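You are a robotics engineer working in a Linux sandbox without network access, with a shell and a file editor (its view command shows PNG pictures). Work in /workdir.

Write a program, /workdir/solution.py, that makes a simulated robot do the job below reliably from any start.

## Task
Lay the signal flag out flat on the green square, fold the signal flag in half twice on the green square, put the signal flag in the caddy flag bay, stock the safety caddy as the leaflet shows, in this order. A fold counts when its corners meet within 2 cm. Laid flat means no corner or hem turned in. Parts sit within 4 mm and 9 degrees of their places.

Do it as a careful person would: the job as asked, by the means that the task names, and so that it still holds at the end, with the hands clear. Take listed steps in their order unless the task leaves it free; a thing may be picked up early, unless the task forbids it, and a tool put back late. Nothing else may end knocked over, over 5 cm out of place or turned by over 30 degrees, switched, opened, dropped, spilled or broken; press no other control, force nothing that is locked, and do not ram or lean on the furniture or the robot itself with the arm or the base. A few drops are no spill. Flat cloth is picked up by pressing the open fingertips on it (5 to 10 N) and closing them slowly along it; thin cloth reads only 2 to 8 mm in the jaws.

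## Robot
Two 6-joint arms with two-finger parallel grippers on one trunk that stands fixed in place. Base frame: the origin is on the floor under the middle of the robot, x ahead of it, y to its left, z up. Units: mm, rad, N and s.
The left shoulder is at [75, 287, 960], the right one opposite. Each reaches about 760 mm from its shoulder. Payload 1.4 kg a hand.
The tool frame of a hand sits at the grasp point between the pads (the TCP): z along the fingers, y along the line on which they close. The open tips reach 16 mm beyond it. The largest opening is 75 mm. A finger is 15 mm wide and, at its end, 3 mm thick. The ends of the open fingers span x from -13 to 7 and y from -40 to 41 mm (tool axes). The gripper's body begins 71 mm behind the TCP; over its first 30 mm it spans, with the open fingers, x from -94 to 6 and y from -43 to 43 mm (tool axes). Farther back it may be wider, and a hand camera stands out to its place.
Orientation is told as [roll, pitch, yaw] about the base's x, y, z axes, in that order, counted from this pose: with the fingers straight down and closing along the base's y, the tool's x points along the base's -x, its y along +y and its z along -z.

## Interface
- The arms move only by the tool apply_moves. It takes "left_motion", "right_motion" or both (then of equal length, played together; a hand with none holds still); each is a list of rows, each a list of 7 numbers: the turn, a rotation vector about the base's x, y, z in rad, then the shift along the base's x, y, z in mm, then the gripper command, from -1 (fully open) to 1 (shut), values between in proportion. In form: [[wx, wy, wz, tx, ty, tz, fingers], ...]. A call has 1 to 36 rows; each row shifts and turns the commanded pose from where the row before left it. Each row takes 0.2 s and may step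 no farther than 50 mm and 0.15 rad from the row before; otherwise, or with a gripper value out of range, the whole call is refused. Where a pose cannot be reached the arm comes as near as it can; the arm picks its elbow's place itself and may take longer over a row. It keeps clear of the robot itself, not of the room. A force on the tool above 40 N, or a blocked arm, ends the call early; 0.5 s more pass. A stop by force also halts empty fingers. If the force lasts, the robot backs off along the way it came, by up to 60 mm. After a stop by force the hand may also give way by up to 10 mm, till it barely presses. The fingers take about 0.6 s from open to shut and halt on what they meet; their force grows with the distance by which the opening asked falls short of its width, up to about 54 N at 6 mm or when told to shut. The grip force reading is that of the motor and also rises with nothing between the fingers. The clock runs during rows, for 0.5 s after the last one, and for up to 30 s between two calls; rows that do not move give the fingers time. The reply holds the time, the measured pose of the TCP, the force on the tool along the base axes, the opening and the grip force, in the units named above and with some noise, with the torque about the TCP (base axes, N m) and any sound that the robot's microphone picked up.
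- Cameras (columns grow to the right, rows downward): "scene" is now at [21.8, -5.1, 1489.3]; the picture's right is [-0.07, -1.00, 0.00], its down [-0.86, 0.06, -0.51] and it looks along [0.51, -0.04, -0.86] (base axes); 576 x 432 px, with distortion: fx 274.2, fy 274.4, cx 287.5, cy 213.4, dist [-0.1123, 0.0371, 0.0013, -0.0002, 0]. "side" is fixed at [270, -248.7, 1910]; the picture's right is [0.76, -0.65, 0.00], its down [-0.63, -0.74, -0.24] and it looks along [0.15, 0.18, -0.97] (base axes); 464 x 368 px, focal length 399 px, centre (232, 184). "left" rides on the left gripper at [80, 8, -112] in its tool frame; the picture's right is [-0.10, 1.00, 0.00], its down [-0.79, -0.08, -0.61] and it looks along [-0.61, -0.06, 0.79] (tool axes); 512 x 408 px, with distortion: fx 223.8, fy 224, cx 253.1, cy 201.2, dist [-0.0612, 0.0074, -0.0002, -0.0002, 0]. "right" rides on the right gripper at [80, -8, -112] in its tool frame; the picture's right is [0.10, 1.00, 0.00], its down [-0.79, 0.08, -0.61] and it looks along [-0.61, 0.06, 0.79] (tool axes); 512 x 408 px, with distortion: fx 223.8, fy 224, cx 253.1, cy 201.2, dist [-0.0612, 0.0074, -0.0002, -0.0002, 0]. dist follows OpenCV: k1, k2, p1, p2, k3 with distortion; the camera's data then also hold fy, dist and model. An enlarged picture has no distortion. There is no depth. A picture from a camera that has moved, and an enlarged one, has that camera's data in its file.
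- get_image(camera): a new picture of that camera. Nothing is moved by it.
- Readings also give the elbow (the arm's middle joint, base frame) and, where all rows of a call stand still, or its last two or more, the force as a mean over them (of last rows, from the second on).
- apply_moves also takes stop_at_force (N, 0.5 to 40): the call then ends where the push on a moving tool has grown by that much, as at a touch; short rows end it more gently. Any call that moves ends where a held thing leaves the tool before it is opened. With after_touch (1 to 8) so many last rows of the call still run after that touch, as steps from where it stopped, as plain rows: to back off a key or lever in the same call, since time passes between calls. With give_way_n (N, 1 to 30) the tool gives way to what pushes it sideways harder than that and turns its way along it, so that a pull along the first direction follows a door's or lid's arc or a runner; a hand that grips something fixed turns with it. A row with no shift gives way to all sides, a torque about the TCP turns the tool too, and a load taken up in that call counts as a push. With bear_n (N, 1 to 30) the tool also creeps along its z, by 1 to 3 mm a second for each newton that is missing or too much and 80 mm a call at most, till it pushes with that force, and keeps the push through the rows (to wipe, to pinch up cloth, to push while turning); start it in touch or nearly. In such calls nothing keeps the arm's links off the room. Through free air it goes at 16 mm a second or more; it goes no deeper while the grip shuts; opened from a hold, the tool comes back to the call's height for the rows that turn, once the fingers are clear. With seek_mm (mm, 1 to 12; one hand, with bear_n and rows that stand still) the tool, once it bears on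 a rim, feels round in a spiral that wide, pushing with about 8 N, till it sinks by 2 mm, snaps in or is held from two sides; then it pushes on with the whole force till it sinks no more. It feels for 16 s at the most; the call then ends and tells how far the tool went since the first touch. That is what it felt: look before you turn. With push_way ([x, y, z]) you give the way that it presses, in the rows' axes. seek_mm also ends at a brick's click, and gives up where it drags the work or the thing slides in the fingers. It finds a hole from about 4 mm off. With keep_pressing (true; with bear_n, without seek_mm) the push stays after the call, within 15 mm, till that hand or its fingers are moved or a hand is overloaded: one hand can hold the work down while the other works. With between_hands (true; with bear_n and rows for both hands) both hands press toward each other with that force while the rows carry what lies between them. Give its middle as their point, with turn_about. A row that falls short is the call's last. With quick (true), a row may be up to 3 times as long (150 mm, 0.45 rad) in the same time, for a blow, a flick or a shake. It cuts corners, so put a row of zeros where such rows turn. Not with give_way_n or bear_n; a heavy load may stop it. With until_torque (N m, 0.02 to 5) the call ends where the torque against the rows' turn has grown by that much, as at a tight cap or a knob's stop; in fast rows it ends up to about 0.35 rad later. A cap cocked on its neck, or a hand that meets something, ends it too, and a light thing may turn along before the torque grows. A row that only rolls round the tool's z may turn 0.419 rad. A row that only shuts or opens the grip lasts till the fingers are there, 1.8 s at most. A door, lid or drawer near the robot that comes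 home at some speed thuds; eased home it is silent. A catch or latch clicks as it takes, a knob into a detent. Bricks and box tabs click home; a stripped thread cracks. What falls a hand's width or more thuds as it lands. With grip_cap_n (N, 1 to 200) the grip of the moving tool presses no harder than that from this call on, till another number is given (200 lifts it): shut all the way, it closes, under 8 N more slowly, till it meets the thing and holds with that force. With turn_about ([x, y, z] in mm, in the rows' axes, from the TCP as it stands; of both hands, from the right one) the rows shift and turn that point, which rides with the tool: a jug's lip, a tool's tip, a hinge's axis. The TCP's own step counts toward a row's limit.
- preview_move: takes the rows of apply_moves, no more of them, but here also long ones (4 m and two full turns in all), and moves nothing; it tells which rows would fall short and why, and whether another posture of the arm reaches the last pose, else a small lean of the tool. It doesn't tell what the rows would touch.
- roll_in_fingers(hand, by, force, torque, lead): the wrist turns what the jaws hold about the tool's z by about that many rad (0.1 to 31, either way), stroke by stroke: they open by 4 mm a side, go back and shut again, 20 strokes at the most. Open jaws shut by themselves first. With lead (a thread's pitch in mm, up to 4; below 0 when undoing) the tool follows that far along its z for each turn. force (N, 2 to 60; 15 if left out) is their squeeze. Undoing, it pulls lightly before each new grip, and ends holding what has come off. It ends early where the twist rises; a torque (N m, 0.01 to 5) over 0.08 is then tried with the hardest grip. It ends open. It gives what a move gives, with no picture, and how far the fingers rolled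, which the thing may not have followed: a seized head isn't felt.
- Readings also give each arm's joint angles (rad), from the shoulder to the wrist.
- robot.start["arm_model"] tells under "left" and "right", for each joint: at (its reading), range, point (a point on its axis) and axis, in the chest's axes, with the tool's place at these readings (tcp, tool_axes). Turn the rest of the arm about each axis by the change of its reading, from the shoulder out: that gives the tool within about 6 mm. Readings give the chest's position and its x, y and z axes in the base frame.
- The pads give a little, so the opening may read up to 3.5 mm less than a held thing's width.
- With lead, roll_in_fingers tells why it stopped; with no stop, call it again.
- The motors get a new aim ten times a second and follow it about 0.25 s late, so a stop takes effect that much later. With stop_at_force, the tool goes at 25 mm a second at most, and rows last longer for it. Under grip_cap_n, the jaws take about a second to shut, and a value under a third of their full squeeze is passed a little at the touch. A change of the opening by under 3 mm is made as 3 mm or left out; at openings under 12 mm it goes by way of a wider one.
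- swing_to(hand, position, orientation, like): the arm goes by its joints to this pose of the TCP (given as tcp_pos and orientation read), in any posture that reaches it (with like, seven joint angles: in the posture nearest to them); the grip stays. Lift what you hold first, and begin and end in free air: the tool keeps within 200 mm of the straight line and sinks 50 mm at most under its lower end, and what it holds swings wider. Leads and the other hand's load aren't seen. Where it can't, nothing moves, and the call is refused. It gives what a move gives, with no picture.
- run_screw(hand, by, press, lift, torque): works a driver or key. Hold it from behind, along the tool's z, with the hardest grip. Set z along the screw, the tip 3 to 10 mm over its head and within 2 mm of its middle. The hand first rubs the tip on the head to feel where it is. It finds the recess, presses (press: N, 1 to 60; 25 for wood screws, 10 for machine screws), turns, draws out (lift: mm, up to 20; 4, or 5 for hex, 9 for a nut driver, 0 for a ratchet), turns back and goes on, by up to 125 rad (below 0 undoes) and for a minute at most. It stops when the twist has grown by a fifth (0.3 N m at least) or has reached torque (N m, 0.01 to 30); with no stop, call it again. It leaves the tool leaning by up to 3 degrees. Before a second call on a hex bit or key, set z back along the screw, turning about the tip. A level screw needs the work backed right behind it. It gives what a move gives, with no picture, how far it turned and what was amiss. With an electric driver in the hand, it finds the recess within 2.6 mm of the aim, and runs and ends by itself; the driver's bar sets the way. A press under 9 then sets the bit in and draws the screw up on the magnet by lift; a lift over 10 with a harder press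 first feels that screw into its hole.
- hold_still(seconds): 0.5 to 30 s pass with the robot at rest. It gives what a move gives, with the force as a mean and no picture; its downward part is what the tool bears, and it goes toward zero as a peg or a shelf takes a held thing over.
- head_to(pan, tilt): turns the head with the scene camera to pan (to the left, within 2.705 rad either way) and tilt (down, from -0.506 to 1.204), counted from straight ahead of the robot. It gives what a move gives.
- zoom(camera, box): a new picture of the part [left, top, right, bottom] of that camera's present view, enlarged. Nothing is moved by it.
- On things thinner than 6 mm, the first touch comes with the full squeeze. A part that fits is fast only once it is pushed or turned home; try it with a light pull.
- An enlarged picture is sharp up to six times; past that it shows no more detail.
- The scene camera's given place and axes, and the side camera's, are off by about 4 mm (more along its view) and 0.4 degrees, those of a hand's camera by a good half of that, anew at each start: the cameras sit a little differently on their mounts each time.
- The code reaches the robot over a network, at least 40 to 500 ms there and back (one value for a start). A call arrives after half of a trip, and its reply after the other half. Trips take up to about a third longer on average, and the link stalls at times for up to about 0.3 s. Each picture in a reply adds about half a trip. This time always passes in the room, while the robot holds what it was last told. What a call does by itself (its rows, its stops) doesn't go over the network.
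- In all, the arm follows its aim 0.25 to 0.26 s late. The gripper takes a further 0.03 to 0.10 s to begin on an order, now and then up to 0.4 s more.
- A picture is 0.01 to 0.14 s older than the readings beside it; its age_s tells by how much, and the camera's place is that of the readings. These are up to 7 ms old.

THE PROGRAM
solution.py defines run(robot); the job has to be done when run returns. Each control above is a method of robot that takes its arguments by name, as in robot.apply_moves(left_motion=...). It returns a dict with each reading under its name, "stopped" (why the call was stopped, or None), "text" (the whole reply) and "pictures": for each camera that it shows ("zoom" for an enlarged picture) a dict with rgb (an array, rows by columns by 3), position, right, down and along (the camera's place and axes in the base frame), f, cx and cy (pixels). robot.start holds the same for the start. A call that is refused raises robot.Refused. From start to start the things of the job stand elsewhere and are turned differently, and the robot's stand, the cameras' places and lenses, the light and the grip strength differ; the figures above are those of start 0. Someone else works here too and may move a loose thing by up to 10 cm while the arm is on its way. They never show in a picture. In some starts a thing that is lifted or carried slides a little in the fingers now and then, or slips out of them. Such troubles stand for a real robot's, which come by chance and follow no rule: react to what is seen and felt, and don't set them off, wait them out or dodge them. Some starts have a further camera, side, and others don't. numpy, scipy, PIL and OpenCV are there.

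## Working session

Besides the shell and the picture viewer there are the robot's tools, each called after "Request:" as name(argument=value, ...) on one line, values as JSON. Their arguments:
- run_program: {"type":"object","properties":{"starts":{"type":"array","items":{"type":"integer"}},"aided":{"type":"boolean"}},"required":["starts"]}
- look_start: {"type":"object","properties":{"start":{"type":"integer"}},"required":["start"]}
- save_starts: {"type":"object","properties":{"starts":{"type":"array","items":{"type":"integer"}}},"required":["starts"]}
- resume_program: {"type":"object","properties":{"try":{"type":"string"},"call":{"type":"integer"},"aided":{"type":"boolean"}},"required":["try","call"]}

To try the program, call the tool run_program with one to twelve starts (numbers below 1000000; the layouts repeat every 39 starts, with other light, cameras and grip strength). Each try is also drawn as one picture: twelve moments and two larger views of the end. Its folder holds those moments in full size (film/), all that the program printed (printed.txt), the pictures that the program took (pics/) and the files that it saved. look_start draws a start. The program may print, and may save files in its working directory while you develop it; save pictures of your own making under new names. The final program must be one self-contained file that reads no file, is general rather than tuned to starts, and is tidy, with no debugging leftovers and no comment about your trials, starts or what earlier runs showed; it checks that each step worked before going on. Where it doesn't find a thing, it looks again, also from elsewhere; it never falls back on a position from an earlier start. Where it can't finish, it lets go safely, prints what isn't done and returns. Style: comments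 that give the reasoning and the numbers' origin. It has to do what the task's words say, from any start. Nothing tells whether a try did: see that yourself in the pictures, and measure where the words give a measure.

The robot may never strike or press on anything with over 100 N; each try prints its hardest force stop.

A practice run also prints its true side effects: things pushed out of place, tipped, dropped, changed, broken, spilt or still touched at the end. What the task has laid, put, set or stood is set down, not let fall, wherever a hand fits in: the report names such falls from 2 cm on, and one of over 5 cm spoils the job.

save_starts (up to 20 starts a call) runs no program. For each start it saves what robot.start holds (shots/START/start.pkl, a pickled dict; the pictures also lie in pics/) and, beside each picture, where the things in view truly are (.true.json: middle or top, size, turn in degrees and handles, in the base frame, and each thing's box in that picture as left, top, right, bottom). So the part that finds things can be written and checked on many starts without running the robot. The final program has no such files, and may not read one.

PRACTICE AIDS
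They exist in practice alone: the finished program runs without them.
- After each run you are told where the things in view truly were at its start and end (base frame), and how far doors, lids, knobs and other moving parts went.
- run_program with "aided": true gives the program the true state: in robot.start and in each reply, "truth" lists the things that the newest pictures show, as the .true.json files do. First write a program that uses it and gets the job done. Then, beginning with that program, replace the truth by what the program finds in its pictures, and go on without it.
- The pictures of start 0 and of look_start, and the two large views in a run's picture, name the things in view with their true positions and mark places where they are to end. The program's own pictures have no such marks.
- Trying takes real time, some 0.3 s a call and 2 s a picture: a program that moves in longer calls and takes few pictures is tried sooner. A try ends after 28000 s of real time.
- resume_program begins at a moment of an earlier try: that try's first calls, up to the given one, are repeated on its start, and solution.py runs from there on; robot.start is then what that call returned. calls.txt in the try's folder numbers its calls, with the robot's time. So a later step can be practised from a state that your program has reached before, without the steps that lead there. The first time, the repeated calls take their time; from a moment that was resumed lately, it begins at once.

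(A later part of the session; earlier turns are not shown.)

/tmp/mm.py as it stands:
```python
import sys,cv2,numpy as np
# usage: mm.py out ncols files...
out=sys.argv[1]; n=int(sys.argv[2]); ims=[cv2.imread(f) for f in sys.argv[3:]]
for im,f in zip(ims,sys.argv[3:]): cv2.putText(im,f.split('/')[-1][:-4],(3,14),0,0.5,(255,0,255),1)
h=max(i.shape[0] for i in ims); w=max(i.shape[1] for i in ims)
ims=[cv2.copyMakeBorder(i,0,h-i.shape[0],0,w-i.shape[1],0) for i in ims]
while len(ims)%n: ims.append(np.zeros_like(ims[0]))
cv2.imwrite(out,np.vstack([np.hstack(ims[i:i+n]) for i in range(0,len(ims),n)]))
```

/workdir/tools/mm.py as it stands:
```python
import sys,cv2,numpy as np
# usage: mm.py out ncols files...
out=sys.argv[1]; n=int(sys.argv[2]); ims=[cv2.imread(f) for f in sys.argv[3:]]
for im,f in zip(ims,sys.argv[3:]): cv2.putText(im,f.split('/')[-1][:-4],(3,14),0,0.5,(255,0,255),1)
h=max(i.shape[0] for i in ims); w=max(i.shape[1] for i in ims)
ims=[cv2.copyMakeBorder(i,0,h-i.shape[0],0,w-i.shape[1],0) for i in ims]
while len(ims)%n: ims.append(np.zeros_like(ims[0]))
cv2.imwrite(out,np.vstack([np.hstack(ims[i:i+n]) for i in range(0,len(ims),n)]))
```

View /workdir/v/m.png

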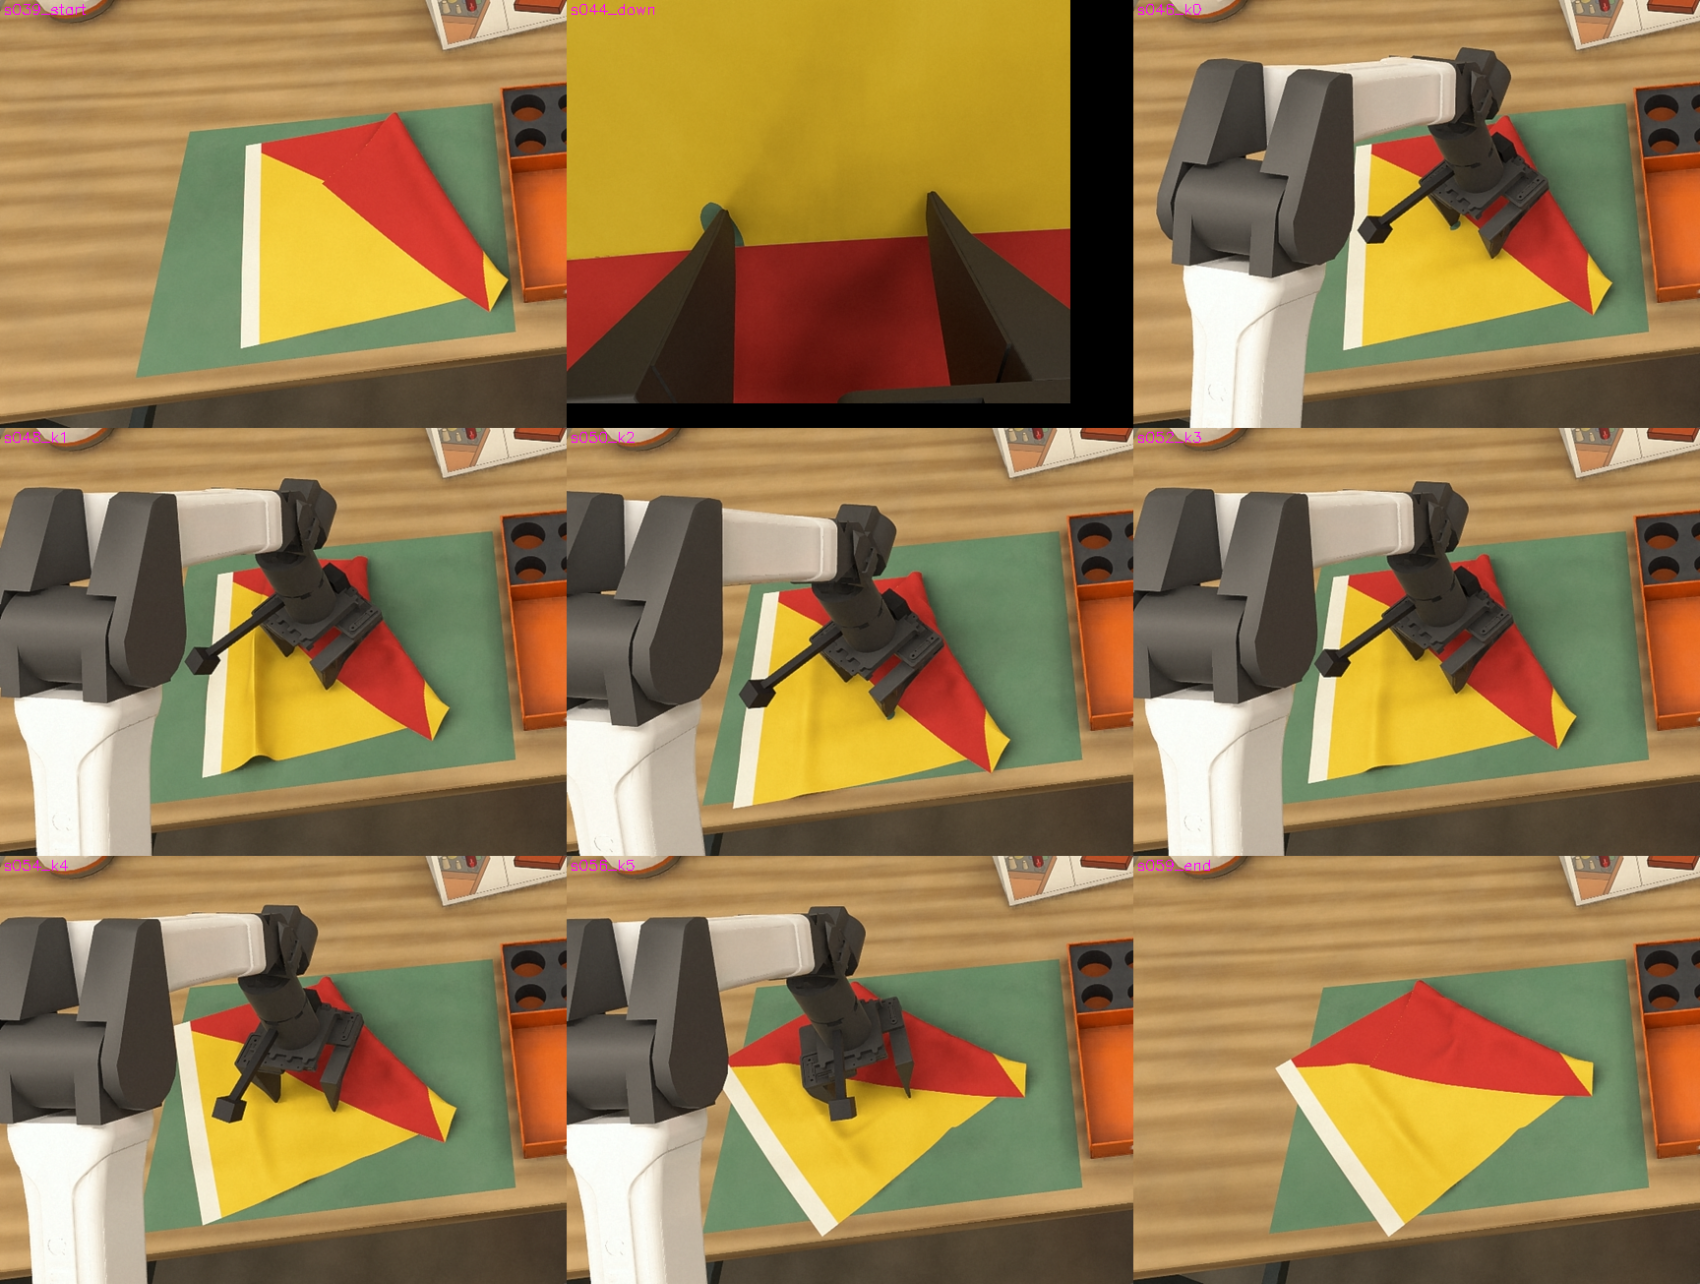

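```bash
cd /workdir; ls; wc -l src/*.py dev/cloth.py dev/devhead.py; cat src/00_head.py src/20_arm.py
```

```text
__pycache__
dev
pics
runs
shots
solution.py
src
start0
tools
v
   37 src/00_head.py
  280 src/10_geometry.py
  289 src/20_arm.py
  170 src/30_bench.py
  161 dev/cloth.py
   59 dev/devhead.py
  996 total
"""Flatten and fold the signal flag, stow it, and stock the safety caddy."""
import copy
import math

import cv2
import numpy as np
from scipy import ndimage
from scipy.optimize import least_squares
from scipy.spatial.transform import Rotation

# ---------------------------------------------------------------------------
# The things of the job. Lengths are in mm and were measured in enlarged
# pictures. Where the things stand is always found anew.
# ---------------------------------------------------------------------------
TABLE = 740.0                    # height of the bench top
SQUARE = (360.0, 440.0)          # green square: depth, width
# The caddy's own x points from the flag bay to the foam, its y to the left.
CADDY = (320.0, 234.0)
RIM, FOAM, FLOOR = 40.0, 34.0, 4.0   # heights over the bench
BAY_MIDDLE, BAY = (-63.0, 0.0), (184.0, 224.0)
HOLES = {                        # x, y, radius; who goes where is the leaflet's "from above"
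    "signal horn": (122.2, 80.0, 24.5),
    "flashlight": (122.2, 18.0, 18.5),
    "spare plug tube": (122.2, -36.1, 14.5),
    "shear pin tube": (122.2, -86.1, 12.5),
    "large bung": (63.2, 83.0, 21.5),
    "medium bung": (63.2, 24.0, 16.5),
    "small bung": (63.2, -26.1, 11.5),
    "patch tub": (63.2, -82.1, 20.0),
}
UP = np.array([0.0, 0.0, 1.0])


class Failed(Exception):
    """A step did not work and cannot be mended."""


# ---------------------------------------------------------------------------
# The arms
# ---------------------------------------------------------------------------
# Links and joint ranges as robot.start["arm_model"] gives them. The angles used here are
# azimuth, shoulder, elbow, wrist pitch, wrist roll and spin, all 0 with the upper arm
# upright, the forearm level and the fingers straight down.
ARM_BASE = {"left": np.array([60.0, 300.0, 960.0]), "right": np.array([60.0, -300.0, 960.0])}
LINKS = np.array([[20.0, 0, 0], [0, 0, 264.0], [245.0, 0, 60.0], [0, 0, -74.0], [-44.0, 0, -166.3]])
JOINT_LOW = np.array([-2.5, -1.536, -1.33, -3.107, -1.536, -2.059])   # -1.33: elbow straight
JOINT_HIGH = np.array([2.5, 2.059, 1.483, -0.035, 1.536, 2.059])
FINGERS_DOWN = np.diag([-1.0, 1.0, -1.0])
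FULL_GAP = 75.0
TIP_IN_TOOL = np.array([-3.0, 0.0, 16.0])     # midway between the fingertips


def tool_axes(yaw, tilt=0.0, spin=0.0):
    """Fingers down, leaned forward by tilt along the heading yaw, and spun about their axis."""
    return turn([0, 0, yaw]) @ turn([0, -tilt, 0]) @ turn([0, 0, spin]) @ FINGERS_DOWN


def chain(side, q):
    """Places of shoulder, elbow, the two wrist joints and the TCP, and the tool's axes."""
    turns = [[0, 0, q[0]], [0, q[1], 0], [0, q[2], 0], [0, q[3], 0]]
    p, R, points = ARM_BASE[side], np.eye(3), []
    for step, link in zip([*map(turn, turns), turn([q[4], 0, 0]) @ turn([0, 0, q[5]])], LINKS):
        R = R @ step
        p = p + R @ link
        points.append(p)
    return np.array(points), R @ FINGERS_DOWN


def joint_angles(side, p, R):
    """Elbow-up angles for a TCP pose; the elbow is left straight where it is out of reach."""
    wrist = p - R @ FINGERS_DOWN @ LINKS[4] - ARM_BASE[side]
    azimuth = heading(wrist)
    m = turn([0, 0, -azimuth]) @ R @ FINGERS_DOWN
    pitch, roll = math.atan2(m[0, 2], m[2, 2]), -math.asin(np.clip(m[1, 2], -1, 1))
    spin = math.atan2(m[1, 0], m[1, 1])
    out = math.hypot(*wrist[:2]) - LINKS[0, 0] - LINKS[3, 2] * math.sin(pitch)
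    rise = wrist[2] - LINKS[3, 2] * math.cos(pitch)
    upper, fore, span = LINKS[1, 2], length(LINKS[2]), math.hypot(out, rise)
    at_shoulder = math.acos(np.clip((upper ** 2 + span ** 2 - fore ** 2) / (2 * upper * span), -1, 1))
    at_elbow = math.acos(np.clip((upper ** 2 + fore ** 2 - span ** 2) / (2 * upper * fore), -1, 1))
    shoulder = math.atan2(out, rise) - at_shoulder
    elbow = math.pi / 2 + math.atan2(LINKS[2, 2], LINKS[2, 0]) - at_elbow
    return np.array([azimuth, shoulder, elbow, pitch - shoulder - elbow, roll, spin])


class Calibration:
    """How the true pose of a hand differs from its reading, learnt from its camera.

    The 21 numbers: zero errors of the six joints, sag of the three that bear weight, and a
    turn and shift each at the tool and at the arm's base."""

    SPREAD = np.r_[[0.015] * 3, [0.06] * 3, [0.002, 0.003, 0.012],
                   [0.015] * 3, [5.0] * 3, [0.006] * 3, [18.0] * 3]
    # Play in the joints: how well a pose repeats (rad, mm).
    PLAY = np.r_[[0.003] * 3, [0.8] * 3]

    def __init__(self, side):
        self.side, self.x, self.sightings = side, np.zeros(21), []

    def posture(self, p, R):
        """What the model needs of a reading: joint angles, levers of the weight, pose."""
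        q = joint_angles(self.side, p, R)
        points, axes = chain(self.side, q)
        out = (points - points[0])[:, :2] @ toward(q[0]) / 100
        hand = 0.7 * out[3] + 0.3 * out[4]      # about where the hand's weight acts
        levers = np.array([1.1 * out[1] + 0.6 * out[2] + 1.5 * hand,
                           0.6 * (out[2] - out[1]) + 1.5 * (hand - out[1]), 1.5 * (hand - out[2])])
        return q, levers, p - points[4], turn(turn_of(R @ axes.T))

    def predict(self, x, posture):
        q, levers, rest_p, rest_R = posture
        points, R = chain(self.side, q + x[:6] + np.r_[0, x[6:9] * levers, 0, 0])
        p, R = points[4] + rest_p + R @ x[12:15], rest_R @ R @ turn(x[9:12])
        base, lean = ARM_BASE[self.side], turn(x[15:18])
        return base + lean @ (p - base) + x[18:], lean @ R

    def true(self, p, R):
        return self.predict(self.x, self.posture(p, R))

    def reading(self, p, R):
        """The reading at which the hand truly has this pose."""
        read_p, read_R = p, turn(turn_of(R))
        for _ in range(4):
            got_p, got_R = self.true(read_p, read_R)
            read_p, read_R = read_p + p - got_p, turn(turn_of(R @ got_R.T)) @ read_R
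        return read_p, read_R

    def learn(self, read, true, information):
        """Add a sighting: the reading, the true pose, and how firmly the picture fixed that
        pose (information matrix of a turn about the TCP and a shift)."""
        softened = information - information @ np.linalg.solve(
            information + np.diag(self.PLAY ** -2), information)
        values, vectors = np.linalg.eigh(softened)
        weights = (vectors * np.sqrt(np.maximum(values, 0))).T
        self.sightings = self.sightings[-59:] + [(self.posture(*read), true, weights)]

        def misses(scaled):
            rows = [scaled]
            for posture, (true_p, true_R), weights in self.sightings:
                p, R = self.predict(scaled * self.SPREAD, posture)
                rows.append(weights @ np.r_[cv2.Rodrigues(R @ true_R.T)[0].ravel(), p - true_p])
            return np.concatenate(rows)

        self.x = self.SPREAD * least_squares(misses, self.x / self.SPREAD, loss="soft_l1",
                                             f_scale=2.5, max_nfev=6).x


class Arm:
    """One arm. Poses passed in and out are true poses; readings stay inside."""

    def __init__(self, robot, side):
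        self.robot, self.side = robot, side
        self.calibration = Calibration(side)
        self.note(robot.start)
        self.aim = self.read            # the commanded pose, which rows go on from
        self.opening = self.gap
        self.lens = View(robot.start["pictures"][side])
        self.mount = self.read[1].T @ (self.lens.p - self.read[0]), self.read[1].T @ self.lens.R

    def note(self, reply):
        def value(name):
            return np.array(reply[f"{self.side}_{name}"], float)

        axes = Rotation.from_euler("xyz", value("orientation")).as_matrix() @ FINGERS_DOWN
        self.read = value("tcp_pos"), axes
        self.gap, self.force = float(value("finger_gap")), value("wrist_force")
        self.torque = value("ft_torque")
        if f"{self.side}_mean force" in reply:
            self.force = value("mean force")

    @property
    def pose(self):
        return self.calibration.true(*self.read)

    @property
    def aimed(self):
        return self.calibration.true(*self.aim)

    def azimuth(self, p):
        return heading(p[:2] - ARM_BASE[self.side][:2])

    def slack(self, p, R):
        """How far (rad) the joints stay from their limits at a pose; not over 0 if out of reach."""
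        q = joint_angles(self.side, *self.calibration.reading(p, R))
        room = np.minimum(q - JOINT_LOW, JOINT_HIGH - q)
        # A straightening elbow loses reach and stiffness long before its limit.
        return float(min(room.min(), 0.3 * (q[2] - JOINT_LOW[2])))

    def leaned(self, p, R, pivot=TIP_IN_TOOL, slack=0.1):
        """The pose itself if it is well in reach. Else the tool leans forward about a point
        of its own, just far enough: that brings the wrist nearer and unbends it."""
        azimuth = self.azimuth(p)
        axis = np.array([math.sin(azimuth), -math.cos(azimuth), 0])
        best = (-np.inf, p, R)
        for angle in np.radians(np.arange(0, 80, 1.5)):
            axes = turn(axis * angle) @ R
            spot = p + (R - axes) @ pivot
            room = self.slack(spot, axes)
            if room > best[0]:
                best = (room, spot, axes)
            if room > slack:
                break
        return best[1:]

    def rows(self, poses, openings):
        """Rows that take the commanded pose through these readings."""
        rows = []
        for (p, R), opening in zip(poses, openings):
            fingers = float(np.clip(1 - 2 * opening / FULL_GAP, -1, 1))
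            rows.append([*map(float, turn_of(R @ self.aim[1].T)), *map(float, p - self.aim[0]), fingers])
            self.aim, self.opening = (p, R), opening
        return rows

    def play(self, poses, openings=None, **options):
        return play({self: (poses, openings or [self.opening] * len(poses))}, **options)

    def follow(self, way, opening=None, **options):
        return follow({self: way}, openings=None if opening is None else {self: opening}, **options)

    def sweep(self, start, goal, parts=6):
        """Poses from start to goal on an arc round the arm's base. The wrist joints go
        straight from one angle to the other, so none runs into its limit on the way."""
        ends = []
        for p, R in (start, goal):
            q = joint_angles(self.side, p, R)
            offset = p - ARM_BASE[self.side]
            ends.append(np.r_[heading(offset), length(offset[:2]), p[2], q[0], q[1:4].sum(), q[4:]])
        way = []
        for share in np.arange(1, parts + 1) / parts:
            bearing, out, z, azimuth, pitch, roll, spin = ends[0] + share * (ends[1] - ends[0])
            R = turn([0, 0, azimuth]) @ turn([0, pitch, 0]) @ turn([roll, 0, 0]) @ turn([0, 0, spin])
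            way.append((np.r_[ARM_BASE[self.side][:2] + out * toward(bearing), z], R @ FINGERS_DOWN))
        return way

    def go(self, p, R, **options):
        return self.follow([(np.asarray(p, float), R)], **options)

    def shift(self, by, step=10.0, rest=0, **options):
        """Shift the command in a straight line."""
        count = max(1, math.ceil(length(by) / step))
        poses = [(self.aim[0] + np.asarray(by, float) * k / count, self.aim[1]) for k in range(1, count + 1)]
        return self.play(poses + poses[-1:] * rest, **options)

    def fingers(self, opening, rows=4, rest=2, **options):
        openings = list(np.linspace(self.opening, opening, rows + 1)[1:]) + [opening] * rest
        return self.play([self.aim] * len(openings), openings, **options)

    def rest(self, seconds=0.5):
        self.note(self.robot.hold_still(seconds=seconds))

    @property
    def tip(self):
        p, R = self.pose
        return p + R @ TIP_IN_TOOL

    def resume_from_reading(self):
        """In free air, after a call that moved the command by itself."""
        self.aim = self.read[0], self.aim[1]

    def settle(self, p, R, tolerance=1.5, tries=3):
        """Friction leaves the hand up to 4 mm from its command: steer that out."""
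        goal_p, goal_R = self.calibration.reading(np.asarray(p, float), R)
        for _ in range(tries):
            off, twist = goal_p - self.read[0], turn_of(goal_R @ self.read[1].T)
            if length(off) < tolerance and length(twist) < 0.02:
                break
            off, twist = off * min(1, 15 / (length(off) + 1e-9)), np.clip(twist, -0.05, 0.05)
            self.play([(self.aim[0] + 0.8 * off, turn(0.6 * twist) @ self.aim[1])] * 3)

    def camera_pose(self, p, R):
        return p + R @ self.mount[0], R @ self.mount[1]

    def hand_pose(self, view):
        R = view.R @ self.mount[1].T
        return view.p - R @ self.mount[0], R


def play(plans, **options):
    """Run arms through readings and openings, row by row. Gives why they stopped early, or None."""
    robot = next(iter(plans)).robot
    for first in range(0, len(next(iter(plans.values()))[0]), 36):
        part = slice(first, first + 36)
        motions = {f"{arm.side}_motion": arm.rows(poses[part], openings[part])
                   for arm, (poses, openings) in plans.items()}
        reply = robot.apply_moves(**motions, **options)
        why = reply["stopped"] or ("out of reach" if "out of reach" in reply["text"] else None)
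        for arm, (poses, _) in plans.items():
            arm.note(reply)
            if why:
                # The command now lies about as far along the rows as the tool got.
                _, R = min(poses[part], key=lambda pose: length(pose[0] - arm.read[0]))
                arm.aim = arm.read[0], R if length(turn_of(R @ arm.read[1].T)) < 0.04 else arm.read[1]
        if why:
            LOG("STOPPED", why)
            return why
    return None


def between(a, b, share):
    """The pose at a share of the straight way from pose a to pose b."""
    return a[0] + (b[0] - a[0]) * share, turn(turn_of(b[1] @ a[1].T) * share) @ a[1]


def follow(ways, step=40.0, openings=None, rest=0, **options):
    """Take arms together through equally many true poses, at most step mm a row, leaning a
    tool where it would be out of reach; then stand still for some rows."""
    def divide(a, b, step):
        # A row may turn 0.15 rad; slow moves turn more slowly too.
        count = max(max(length(b[arm][0] - a[arm][0]) / step,
                        length(turn_of(b[arm][1] @ a[arm][1].T)) / min(0.14, step / 120)) for arm in a)
        count = max(1, math.ceil(count))
        return [{arm: between(a[arm], b[arm], k / count) for arm in a} for k in range(1, count + 1)]

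    at, last, rows = {arm: arm.aimed for arm in ways}, {arm: arm.aim for arm in ways}, []
    for poses in zip(*ways.values()):
        goal = dict(zip(ways, poses))
        for row in divide(at, goal, step):
            readings = {arm: arm.calibration.reading(*arm.leaned(*row[arm], slack=0.07)) for arm in ways}
            rows += divide(last, readings, min(49.0, 1.5 * step))
            last = readings
        at = goal
    rows += rows[-1:] * rest
    return play({arm: ([row[arm] for row in rows], [(openings or {}).get(arm, arm.opening)] * len(rows))
                 for arm in ways}, **options)
```

```bash
cd /workdir; cat dev/cloth.py dev/devhead.py; cat tools/b.sh tools/last.sh
```

```text
def level_axes(arm,xy,closing,slack=.12,prefer=0):
    best=None
    for tilt in sorted(np.radians(np.arange(-45,46,5)),key=lambda t:abs(t-prefer)):
        for yaw in sorted((wrap(closing-math.pi/2),wrap(closing+math.pi/2)),key=lambda y:abs(wrap(y-arm.azimuth(xy)))):
            R=tool_axes(yaw,tilt)
            if arm.slack(tcp_for(at_height(xy,0),R),R)>slack and arm.slack(tcp_for(at_height(xy,60),R),R)>.03: return R
def tcp_for(tip,R): return tip-R@TIP_IN_TOOL
def tip_of(arm):
    p,R=arm.pose; return p+R@TIP_IN_TOOL
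def over(arm,xy,R,opening,h=130):
    p,R0=arm.aimed; goal=tcp_for(at_height(xy,h),R)
    return arm.follow(arm.sweep((p,R0),(np.r_[goal[:2],max(goal[2],min(p[2],TABLE+200))],R))+[(goal,R)],step=48,opening=opening)
def pinch(b,arm,xy,R,opening=60,force=6,h=0,rows=8,pics=True,slide=(0,0),up=25):
    over(arm,xy,R,opening)
    p=tcp_for(at_height(xy,h+12),R); arm.go(p,R,step=25,rest=3); arm.settle(p,R,tolerance=2)
    arm.shift([0,0,-14-h],step=5)
    arm.play([arm.aim]*4,bear_n=force,push_way=[0,0,-1]); LOG('down',tip_of(arm),arm.force,arm.torque)
    if pics: snap_tips(b,arm,'down')
    ks=list(np.linspace(0,1,rows+1)[1:])+[1,1]; p0,R0=arm.aim
    arm.play([(p0+k*np.r_[slide,0],R0) for k in ks],[opening*(1-k) for k in ks],bear_n=force,push_way=[0,0,-1]); LOG('shut',tip_of(arm),arm.force,arm.gap)
    if pics: snap_tips(b,arm,'shut')
    s=arm.shift([0,0,up],step=6,rest=2); arm.resume_from_reading(); LOG('up',tip_of(arm),arm.force,arm.gap,s)
    if pics: snap_tips(b,arm,'up')
    return arm.gap>.5
def both(b,lp,rp,RL,RR,step=25,**k):
    s=follow({b.left:[(tcp_for(p,RL),RL) for p in lp],b.right:[(tcp_for(p,RR),RR) for p in rp]},step=step,**k)
    LOG('both',b.left.tip,b.right.tip,b.left.gap,b.right.gap,b.left.force,b.right.force,s)
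def corners(b): return world(b,ROBOT.truth['signal flag']['own_corners'])
def snap_tips(b,arm,tag):
    v=b.enlarge(arm.side,arm.lens.at(*arm.camera_pose(*arm.pose)),arm.pose[0]+np.array([[-25,-48,-15],[-25,48,-15],[25,0,25]])@(arm.pose[1]@FINGERS_DOWN).T); cv2.imwrite('s%03d_%s.png'%(ROBOT.n,tag),v.rgb[:,:,::-1])
def press(b,arm,xy,R,opening=0,force=6,h=0,**k):
    over(arm,xy,R,opening)
    p=tcp_for(at_height(xy,h+12),R); arm.go(p,R,step=25,rest=3); arm.settle(p,R,tolerance=2.5)
    arm.shift([0,0,-14-h],step=5)
    arm.play([arm.aim]*4,bear_n=force,push_way=[0,0,-1],**k); LOG('down',tip_of(arm),arm.force,arm.torque)
def wipe(b,arm,by,force=3,step=8):
    s=arm.shift(np.r_[by,0],step=step,bear_n=force,push_way=[0,0,-1]); LOG('wiped',tip_of(arm),arm.force,s)
def up(arm,h=60):
    arm.shift([0,0,h],step=15); arm.resume_from_reading()
def unpinch(b,arm,opening=60,force=5,rows=8,slide=(0,0),pics=True):
    arm.play([arm.aim]*5,bear_n=force,push_way=[0,0,-1]); LOG('down',tip_of(arm),arm.force,arm.torque)
    ks=list(np.linspace(0,1,rows+1)[1:])+[1]; p0,R0=arm.aim
    arm.play([(p0+k*np.r_[slide,0],R0) for k in ks],[opening*k for k in ks],bear_n=force,push_way=[0,0,-1]); LOG('opened',tip_of(arm),arm.force,arm.gap)
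    if pics: snap_tips(b,arm,'opened')
    up(arm)
def snap_big(b,tag): return snap(b,np.vstack([at_height(placed(b.square,box_corners(SQUARE,20)),h) for h in (0,250)]),tag)
def glide(b,arm,way,force=3,step=20):
    "way: list of (xy,R); the command keeps its offset from the reading at the start"
    p0,R0=arm.aimed; t0=arm.tip; z=(p0+R0@TIP_IN_TOOL)[2]
    s=follow({arm:[(tcp_for(np.r_[xy,z],R),R) for xy,R in way]},step=step,bear_n=force,push_way=[0,0,-1]); LOG('glide',arm.tip,arm.force,s)
def peek(b,arm,p,head,tag,tilt=40,back=45,h=25,r=45):
    R=tool_axes(head,math.radians(tilt)); xy=np.array(p[:2])-back*toward(head)
    over(arm,xy,R,75,h=120); s=arm.go(tcp_for(at_height(xy,h),R),R,step=25,rest=3); LOG('peek',tag,arm.tip,s)
    n=np.r_[toward(head+math.pi/2),0]; c=at_height(p,12)
    v,_=b.hand_view(arm,[c+r*n+[0,0,25],c-r*n-[0,0,25]]); cv2.imwrite('s%03d_%s.png'%(ROBOT.n,tag),v.rgb[:,:,::-1]); pickle.dump((v.p,v.R,v.f,v.centre),open('s%03d_%s.pkl'%(ROBOT.n,tag),'wb'))
    arm.go(tcp_for(at_height(xy,120),R),R)
def spread(b,arm,anchor,d,o0=20,o1=75,force=5,pics=True,R=None):
    "one finger stays on the anchor, the other moves along d"
    xy=anchor+d*(o0/2+1.5); R=level_axes(arm,xy,heading(d)) if R is None else R
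    press(b,arm,xy,R,o0,force)
    if pics: snap_tips(b,arm,'down')
    os_=list(np.linspace(o0,o1,9)[1:])+[o1]; p0,R0=arm.aim
    arm.play([(p0+np.r_[d*(o-o0)/2,0],R0) for o in os_],os_,bear_n=force,push_way=[0,0,-1]); LOG('spread',tip_of(arm),arm.force,arm.gap)
    if pics: snap_tips(b,arm,'spread')
    up(arm)
def truepose(b,arm,tag=''):
    view,read=b.hand_view(arm); view.hide(GRIPPER_IN_VIEW*view.f+view.centre); cv2.imwrite('s%03d_%s.png'%(ROBOT.n,tag),view.rgb[:,:,::-1])
    outline=square_outline(b.square)+caddy_outline(b.caddy,view.p); tcp,R=arm.hand_pose(view)
    posed=lambda x:view.at(tcp+turn(x[:3])@(view.p-tcp)+x[3:],turn(x[:3])@view.R)
    fit=Fit(lambda x:[(posed(x),outline)],np.zeros(6),np.r_[[.08]*3,[20.]*3],reaches=(30,20,14,10,7,5,3,2))
    LOG('true',tag,tcp+R@TIP_IN_TOOL,np.degrees(fit.x[:3]),fit.x[3:],fit.doubt[3:],fit.agreeing,'q',np.array(ROBOT.last[arm.side+'_joint angles']) if arm.side+'_joint angles' in ROBOT.last else '')
def scoop(b,arm,edge,head,tilt=40,opening=34,spin=90,depth=9,pics=True):
    R=tool_axes(head,math.radians(tilt),math.radians(spin)); d=toward(head)
    low=TIP_IN_TOOL+[0,np.sign(spin)*(opening/2+2),0]
    at=lambda xy,h: at_height(xy,h)-R@low
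    xy=edge-d*14
    over(arm,xy+d*12,R,opening,h=110)
    arm.go(at(xy,12),R,step=25,rest=3); arm.settle(at(xy,12),R,tolerance=2); arm.shift([0,0,-12],step=5)
    arm.play([arm.aim]*4,bear_n=2,push_way=[0,0,-1]); p,Rr=arm.pose; LOG('down',p+Rr@low,arm.force)
    if pics: snap_tips(b,arm,'down')
    go=(edge+d*(depth-2))-(p+Rr@low)[:2]
    s=arm.shift(np.r_[go,0],step=6,rest=1,bear_n=2,push_way=[0,0,-1]); p,Rr=arm.pose; LOG('in',p+Rr@low,arm.force,s)
    if pics: snap_tips(b,arm,'in')
    arm.resume_from_reading(); arm.fingers(0,rows=6,rest=2); LOG('shut',arm.tip,arm.gap)
    if pics: snap_tips(b,arm,'shut')
    s=arm.shift([0,0,20],step=6,rest=2); LOG('up',arm.tip,arm.gap,s)
    if pics: snap_tips(b,arm,'up')
    return arm.gap>.3
def way_axes(arm,pts,closing,prefer=0,slack=.13):
    for tilt in sorted(np.radians(np.arange(-45,46,5)),key=lambda t:abs(t-prefer)):
        for yaw in sorted((wrap(closing-math.pi/2),wrap(closing+math.pi/2)),key=lambda y:abs(wrap(y-arm.azimuth(pts[0])))):
            R=tool_axes(yaw,tilt)
            if all(arm.slack(tcp_for(at_height(p,5),R),R)>slack for p in pts): return R
def hover_stroke(b,arm,a,e,h,opening=70,R=None,pics=0,step=8):
    d=unit(e-a); R=way_axes(arm,[a,e],heading(d)+math.pi/2) if R is None else R
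    over(arm,a,R,opening,h=60)
    p=tcp_for(at_height(a,h),R); arm.go(p,R,step=20,rest=2); arm.settle(p,R,tolerance=2); LOG('from',arm.tip)
    n=max(1,pics)
    for k in range(1,n+1):
        p0,R0=arm.aimed; arm.go(p0+np.r_[(e-a)/n,TABLE+h-arm.tip[2]],R,step=step); LOG('at',arm.tip)
        if pics: snap_hand(b,arm,'st')
    arm.go(arm.aimed[0]+[0,0,70],R)
def flag_axes(b):
    A,B,C,D=corners(b); u=unit(D-A); return A,B,C,D,u,np.array([u[1],-u[0]])
def Gp(b): return lambda x,y,h:at_height(placed(b.square,(x,y)),h)
def snap_hang(b,tag): 
    G=Gp(b); return snap(b,[G(-150,230,0),G(200,-230,380),G(200,230,380),G(-150,-230,0)],tag)
def drag(b,arm,a,e,h0,h1,opening=75,force=5,tilt=0,step=12):
    "press at a with closing heading h0, slide to e with heading h1"
    R0=way_axes(arm,[a,e],h0,prefer=tilt); R1=turn([0,0,h1-h0])@R0
    press(b,arm,a,R0,opening,force)
    glide(b,arm,[(e,R1)],force=force,step=step); up(arm)
def spread2(b,arm,anchor,d,o0=16,o1=75,force=4,pics=True):
    xy=anchor+d*(o0/2+1.5); R=way_axes(arm,[xy,xy+d*30],heading(d),slack=.17)
    if R is None: LOG('no reach'); return False
    spread(b,arm,anchor,d,o0,o1,force,pics,R); return True
def aside(b,arm):
    p,R=arm.aimed; g=np.array([330.,560.,TABLE+170]) if arm.side=='left' else np.array([250.,-350.,TABLE+220])
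    arm.follow([(np.r_[p[:2],max(p[2],TABLE+130)],R)]+arm.sweep((np.r_[p[:2],max(p[2],TABLE+130)],R),(g,tool_axes(arm.azimuth(g),.3)),parts=3),step=48)
def stretch(b,pl,pr,dl,dr,force=5,opening=0,step=8):
    L,R=b.left,b.right; pts={L:np.array(pl,float),R:np.array(pr,float)}; by={L:np.array(dl,float),R:np.array(dr,float)}; ax={}
    for a in (L,R):
        far=max((pts[a],pts[a]+by[a]),key=lambda p:length(p-ARM_BASE[a.side][:2])); ax[a]=tool_axes(a.azimuth(pts[a]))
        for t in np.radians(np.arange(0,46,5)):
            ax[a]=tool_axes(a.azimuth(far),t)
            if a.slack(tcp_for(at_height(far,0),ax[a]),ax[a])>.15: break
    def to(h,**k): return follow({a:[(tcp_for(at_height(pts[a],h),ax[a]),ax[a])] for a in (L,R)},**k)
    follow({a:[(np.r_[a.aimed[0][:2],max(a.aimed[0][2],TABLE+70)],a.aimed[1])] for a in (L,R)},step=40)
    to(70,step=48,openings={L:opening,R:opening}); to(12,step=25,rest=2); to(-3,step=6)
    play({a:([a.aim]*4,[opening]*4) for a in (L,R)},bear_n=force,push_way=[0,0,-1]); LOG('down',L.tip,R.tip,L.force,R.force)
    n=math.ceil(max(length(dl),length(dr))/step)
    s=play({a:([(a.aim[0]+np.r_[by[a],0]*k/n,a.aim[1]) for k in range(1,n+1)],[opening]*n) for a in (L,R)},bear_n=force,push_way=[0,0,-1]); LOG('pulled',L.tip,R.tip,L.force,R.force,s)
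    play({a:([(a.aim[0]+[0,0,h],a.aim[1]) for h in (15,30,50,70)],[opening]*4) for a in (L,R)})
    for a in (L,R): a.resume_from_reading()
def nudge(b,arm,anchor,d,o0=20,o1=45,force=4,roll=2.5,pics=True,rows=6):
    "anchor finger stays (and is lower by roll degrees); the other moves along d"
    xy=anchor+d*(o0/2+1.5); R=way_axes(arm,[xy,xy+d*(o1-o0)/2],heading(d),slack=.16)
    if R is None: LOG('no reach'); return None
    R=turn(math.radians(roll)*np.array([d[1],-d[0],0]))@R
    press(b,arm,xy,R,o0,force)
    p,Rr=arm.pose; y=Rr[:,1]*np.sign(Rr[:2,1]@d); LOG('roll',math.degrees(math.asin(y[2])),'tilt',math.degrees(math.acos(-Rr[2,2])))
    if pics: snap_tips(b,arm,'down')
    os_=list(np.linspace(o0,o1,rows+1)[1:])+[o1]; p0,R0=arm.aim
    arm.play([(p0+np.r_[d,math.radians(roll)]*(o-o0)/2,R0) for o in os_],os_,bear_n=force,push_way=[0,0,-1]); LOG('spread',tip_of(arm),arm.force,arm.gap)
    if pics: snap_tips(b,arm,'spread')
    return R
def flap_axes(b):
    A,B,C,D=corners(b); e1=unit(B-C); return C,e1,np.array([-e1[1],e1[0]])
def stroke(b,arm,a,e,h,opening=70,step=8,pics=False):
    "level stroke; the height is steered while moving so that friction acts the same way throughout"
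    d=unit(e-a); R=way_axes(arm,[a,e],heading(d)+math.pi/2)
    if R is None: LOG('no reach'); return
    a0=a-25*d
    over(arm,a0,R,opening,h=60)
    arm.go(tcp_for(at_height(a0,h+6),R),R,step=20); 
    pts=[a]+[a+(e-a)*k for k in (.25,.6,1)]; dz=0; zs=[]
    for q in pts:
        arm.go(tcp_for(at_height(q,h+dz),R),R,step=step); dz+=TABLE+h-arm.tip[2]; zs.append(arm.tip[2]-TABLE)
        if pics: snap_hand(b,arm,'st')
    LOG('stroke',a,e,np.array(zs))
    arm.go(arm.aimed[0]+[0,0,70],R)
import pickle, time, os
np.set_printoptions(precision=2,suppress=True,linewidth=190)
T0=time.time()
_log=open('log.txt','w')
class Counted:
    def __init__(s,robot,n=0): s.r=robot; s.n=n; s.start=robot.start; s.Refused=robot.Refused; s.last=None; s.truth={}; s.trace=open('trace.txt','w'); global ROBOT; ROBOT=s
    def __getattr__(s,k):
        f=getattr(s.r,k)
        def call(**a):
            s.n+=1; r=f(**a); s.last=r
            for t in r.get('truth',[]) or []: s.truth[t['name']]=t
            if 'clock' in r:
                for h in ('left','right'):
                    if h+'_motion' in a or a.get('hand')==h: print(s.n,r['clock'],h,len(a.get(h+'_motion',[])),{x:y for x,y in a.items() if 'motion' not in x},r[h+'_tcp_pos'],r[h+'_orientation'],r[h+'_wrist_force'],r[h+'_ft_torque'],r[h+'_finger_gap'],r[h+'_grip_force'],r['stopped'],[l for l in r['text'].split('\n') if 'sound' in l or 'hear' in l or 'short' in l],file=s.trace,flush=True)
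            return r
        return call
ROBOT=None
def LOG(*a): print('%4.0f #%d'%(time.time()-T0,ROBOT.n if ROBOT else 0),*[round(float(x),2) if isinstance(x,(float,np.floating)) else x for x in a],file=_log,flush=True)
def _flat(o):
    if isinstance(o,(list,tuple)): return type(o)(_flat(x) for x in o)
    if isinstance(o,dict): return {k:_flat(v) for k,v in o.items()}
    if isinstance(o,Counted): return {'__robot__':1}
    if type(o).__name__ in globals() and hasattr(o,'__dict__'): return {'__cls__':type(o).__name__,'d':_flat(vars(o))}
    return o
def _unflat(o):
    if isinstance(o,(list,tuple)): return type(o)(_unflat(x) for x in o)
    if isinstance(o,dict):
        if '__robot__' in o: return ROBOT
        if '__cls__' in o:
            x=object.__new__(globals()[o['__cls__']]); vars(x).update(_unflat(o['d'])); return x
        return {k:_unflat(v) for k,v in o.items()}
    return o
def mark(b,tag=''):
    pickle.dump(_flat(b),open('state_%d.pkl'%ROBOT.n,'wb')); LOG('MARK',tag)
def restore(robot,run,n):
    Counted(robot,n); return _unflat(pickle.load(open('/workdir/runs/%s/state_%d.pkl'%(run,n),'rb')))
def snap(b,pts,tag):
    v=b.close_up(pts); cv2.imwrite('s%03d_%s.png'%(ROBOT.n,tag),v.rgb[:,:,::-1]); t=ROBOT.truth.get('signal flag')
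    if t: LOG('snap',tag,t['own_corners'],t['top_z'],t['lies_open'])
    return v
def snap_sq(b,tag): return snap(b,np.vstack([at_height(placed(b.square,box_corners(SQUARE,40)),h) for h in (0,120)]),tag)
def snap_at(b,p,tag,r=70): return snap(b,np.array(p)+r*np.array([[1,1,0],[-1,-1,0],[1,-1,0],[-1,1,0]]),tag)
def snap_hand(b,arm,tag):
    v=b.enlarge(arm.side,arm.lens.at(*arm.camera_pose(*arm.pose)),arm.pose[0]+np.array([[-45,-75,-10],[-45,75,-10],[30,0,20]])@(arm.pose[1]@FINGERS_DOWN).T); cv2.imwrite('s%03d_%s.png'%(ROBOT.n,tag),v.rgb[:,:,::-1])
def snap_side(b,p,tag,r=120):
    v=b.enlarge('side',View(ROBOT.r.get_image(camera='side')['pictures']['side']),np.array(p)+r*np.array([[1,1,0],[-1,-1,0],[1,-1,0],[-1,1,0]])); ROBOT.n+=1; cv2.imwrite('s%03d_%s.png'%(ROBOT.n,tag),v.rgb[:,:,::-1])
def world(b,p):
    "true base-frame point -> the program's frame"
    t=ROBOT.truth['green square']['top']
    return placed(b.square,np.array(p,float)[...,:2]-t[:2])
def start_up(robot):
    b=Bench(Counted(robot)); L,R=b.left,b.right
    b.park(L); b.park(R); b.survey()
    G=lambda x,y:placed(b.square,(x,y))
    b.calibrate(L,[(G(-60,-100),230,0),(G(30,-220),200,0),(G(-150,-200),150,.6),(G(-150,130),160,-.7),(G(60,-150),130,-.3),(G(-40,-330),150,0),(G(-100,0),220,0)])
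    b.park(L); C=lambda x,y:placed(b.caddy,(x,y))
    b.calibrate(R,[(C(-60,-60),260,0),(C(40,-100),220,.6),(C(-100,0),160,-.6),(C(60,30),170,0),(C(-60,200),170,0),(C(-140,120),150,.5),(C(20,0),130,0)])
    b.park(R)
    return b
#!/bin/bash
# build a development solution: modules + the given experiment
cd /workdir; cat src/[0-8]*.py dev/devhead.py "$@" > solution.py; python3 -m py_compile solution.py
#!/bin/bash
cd /workdir; d=$(ls -d runs/* | tail -1); echo $d; grep -v ' sight ' $d/log.txt | cut -c1-220; python3 tools/mm.py v/m.png ${1:-4} $d/s[0-9]*.png; python3 -c "
import cv2
im=cv2.imread('v/m.png'); k=min(1,1700/im.shape[1]); cv2.imwrite('v/m.png',cv2.resize(im,None,fx=k,fy=k,interpolation=cv2.INTER_AREA))"
```

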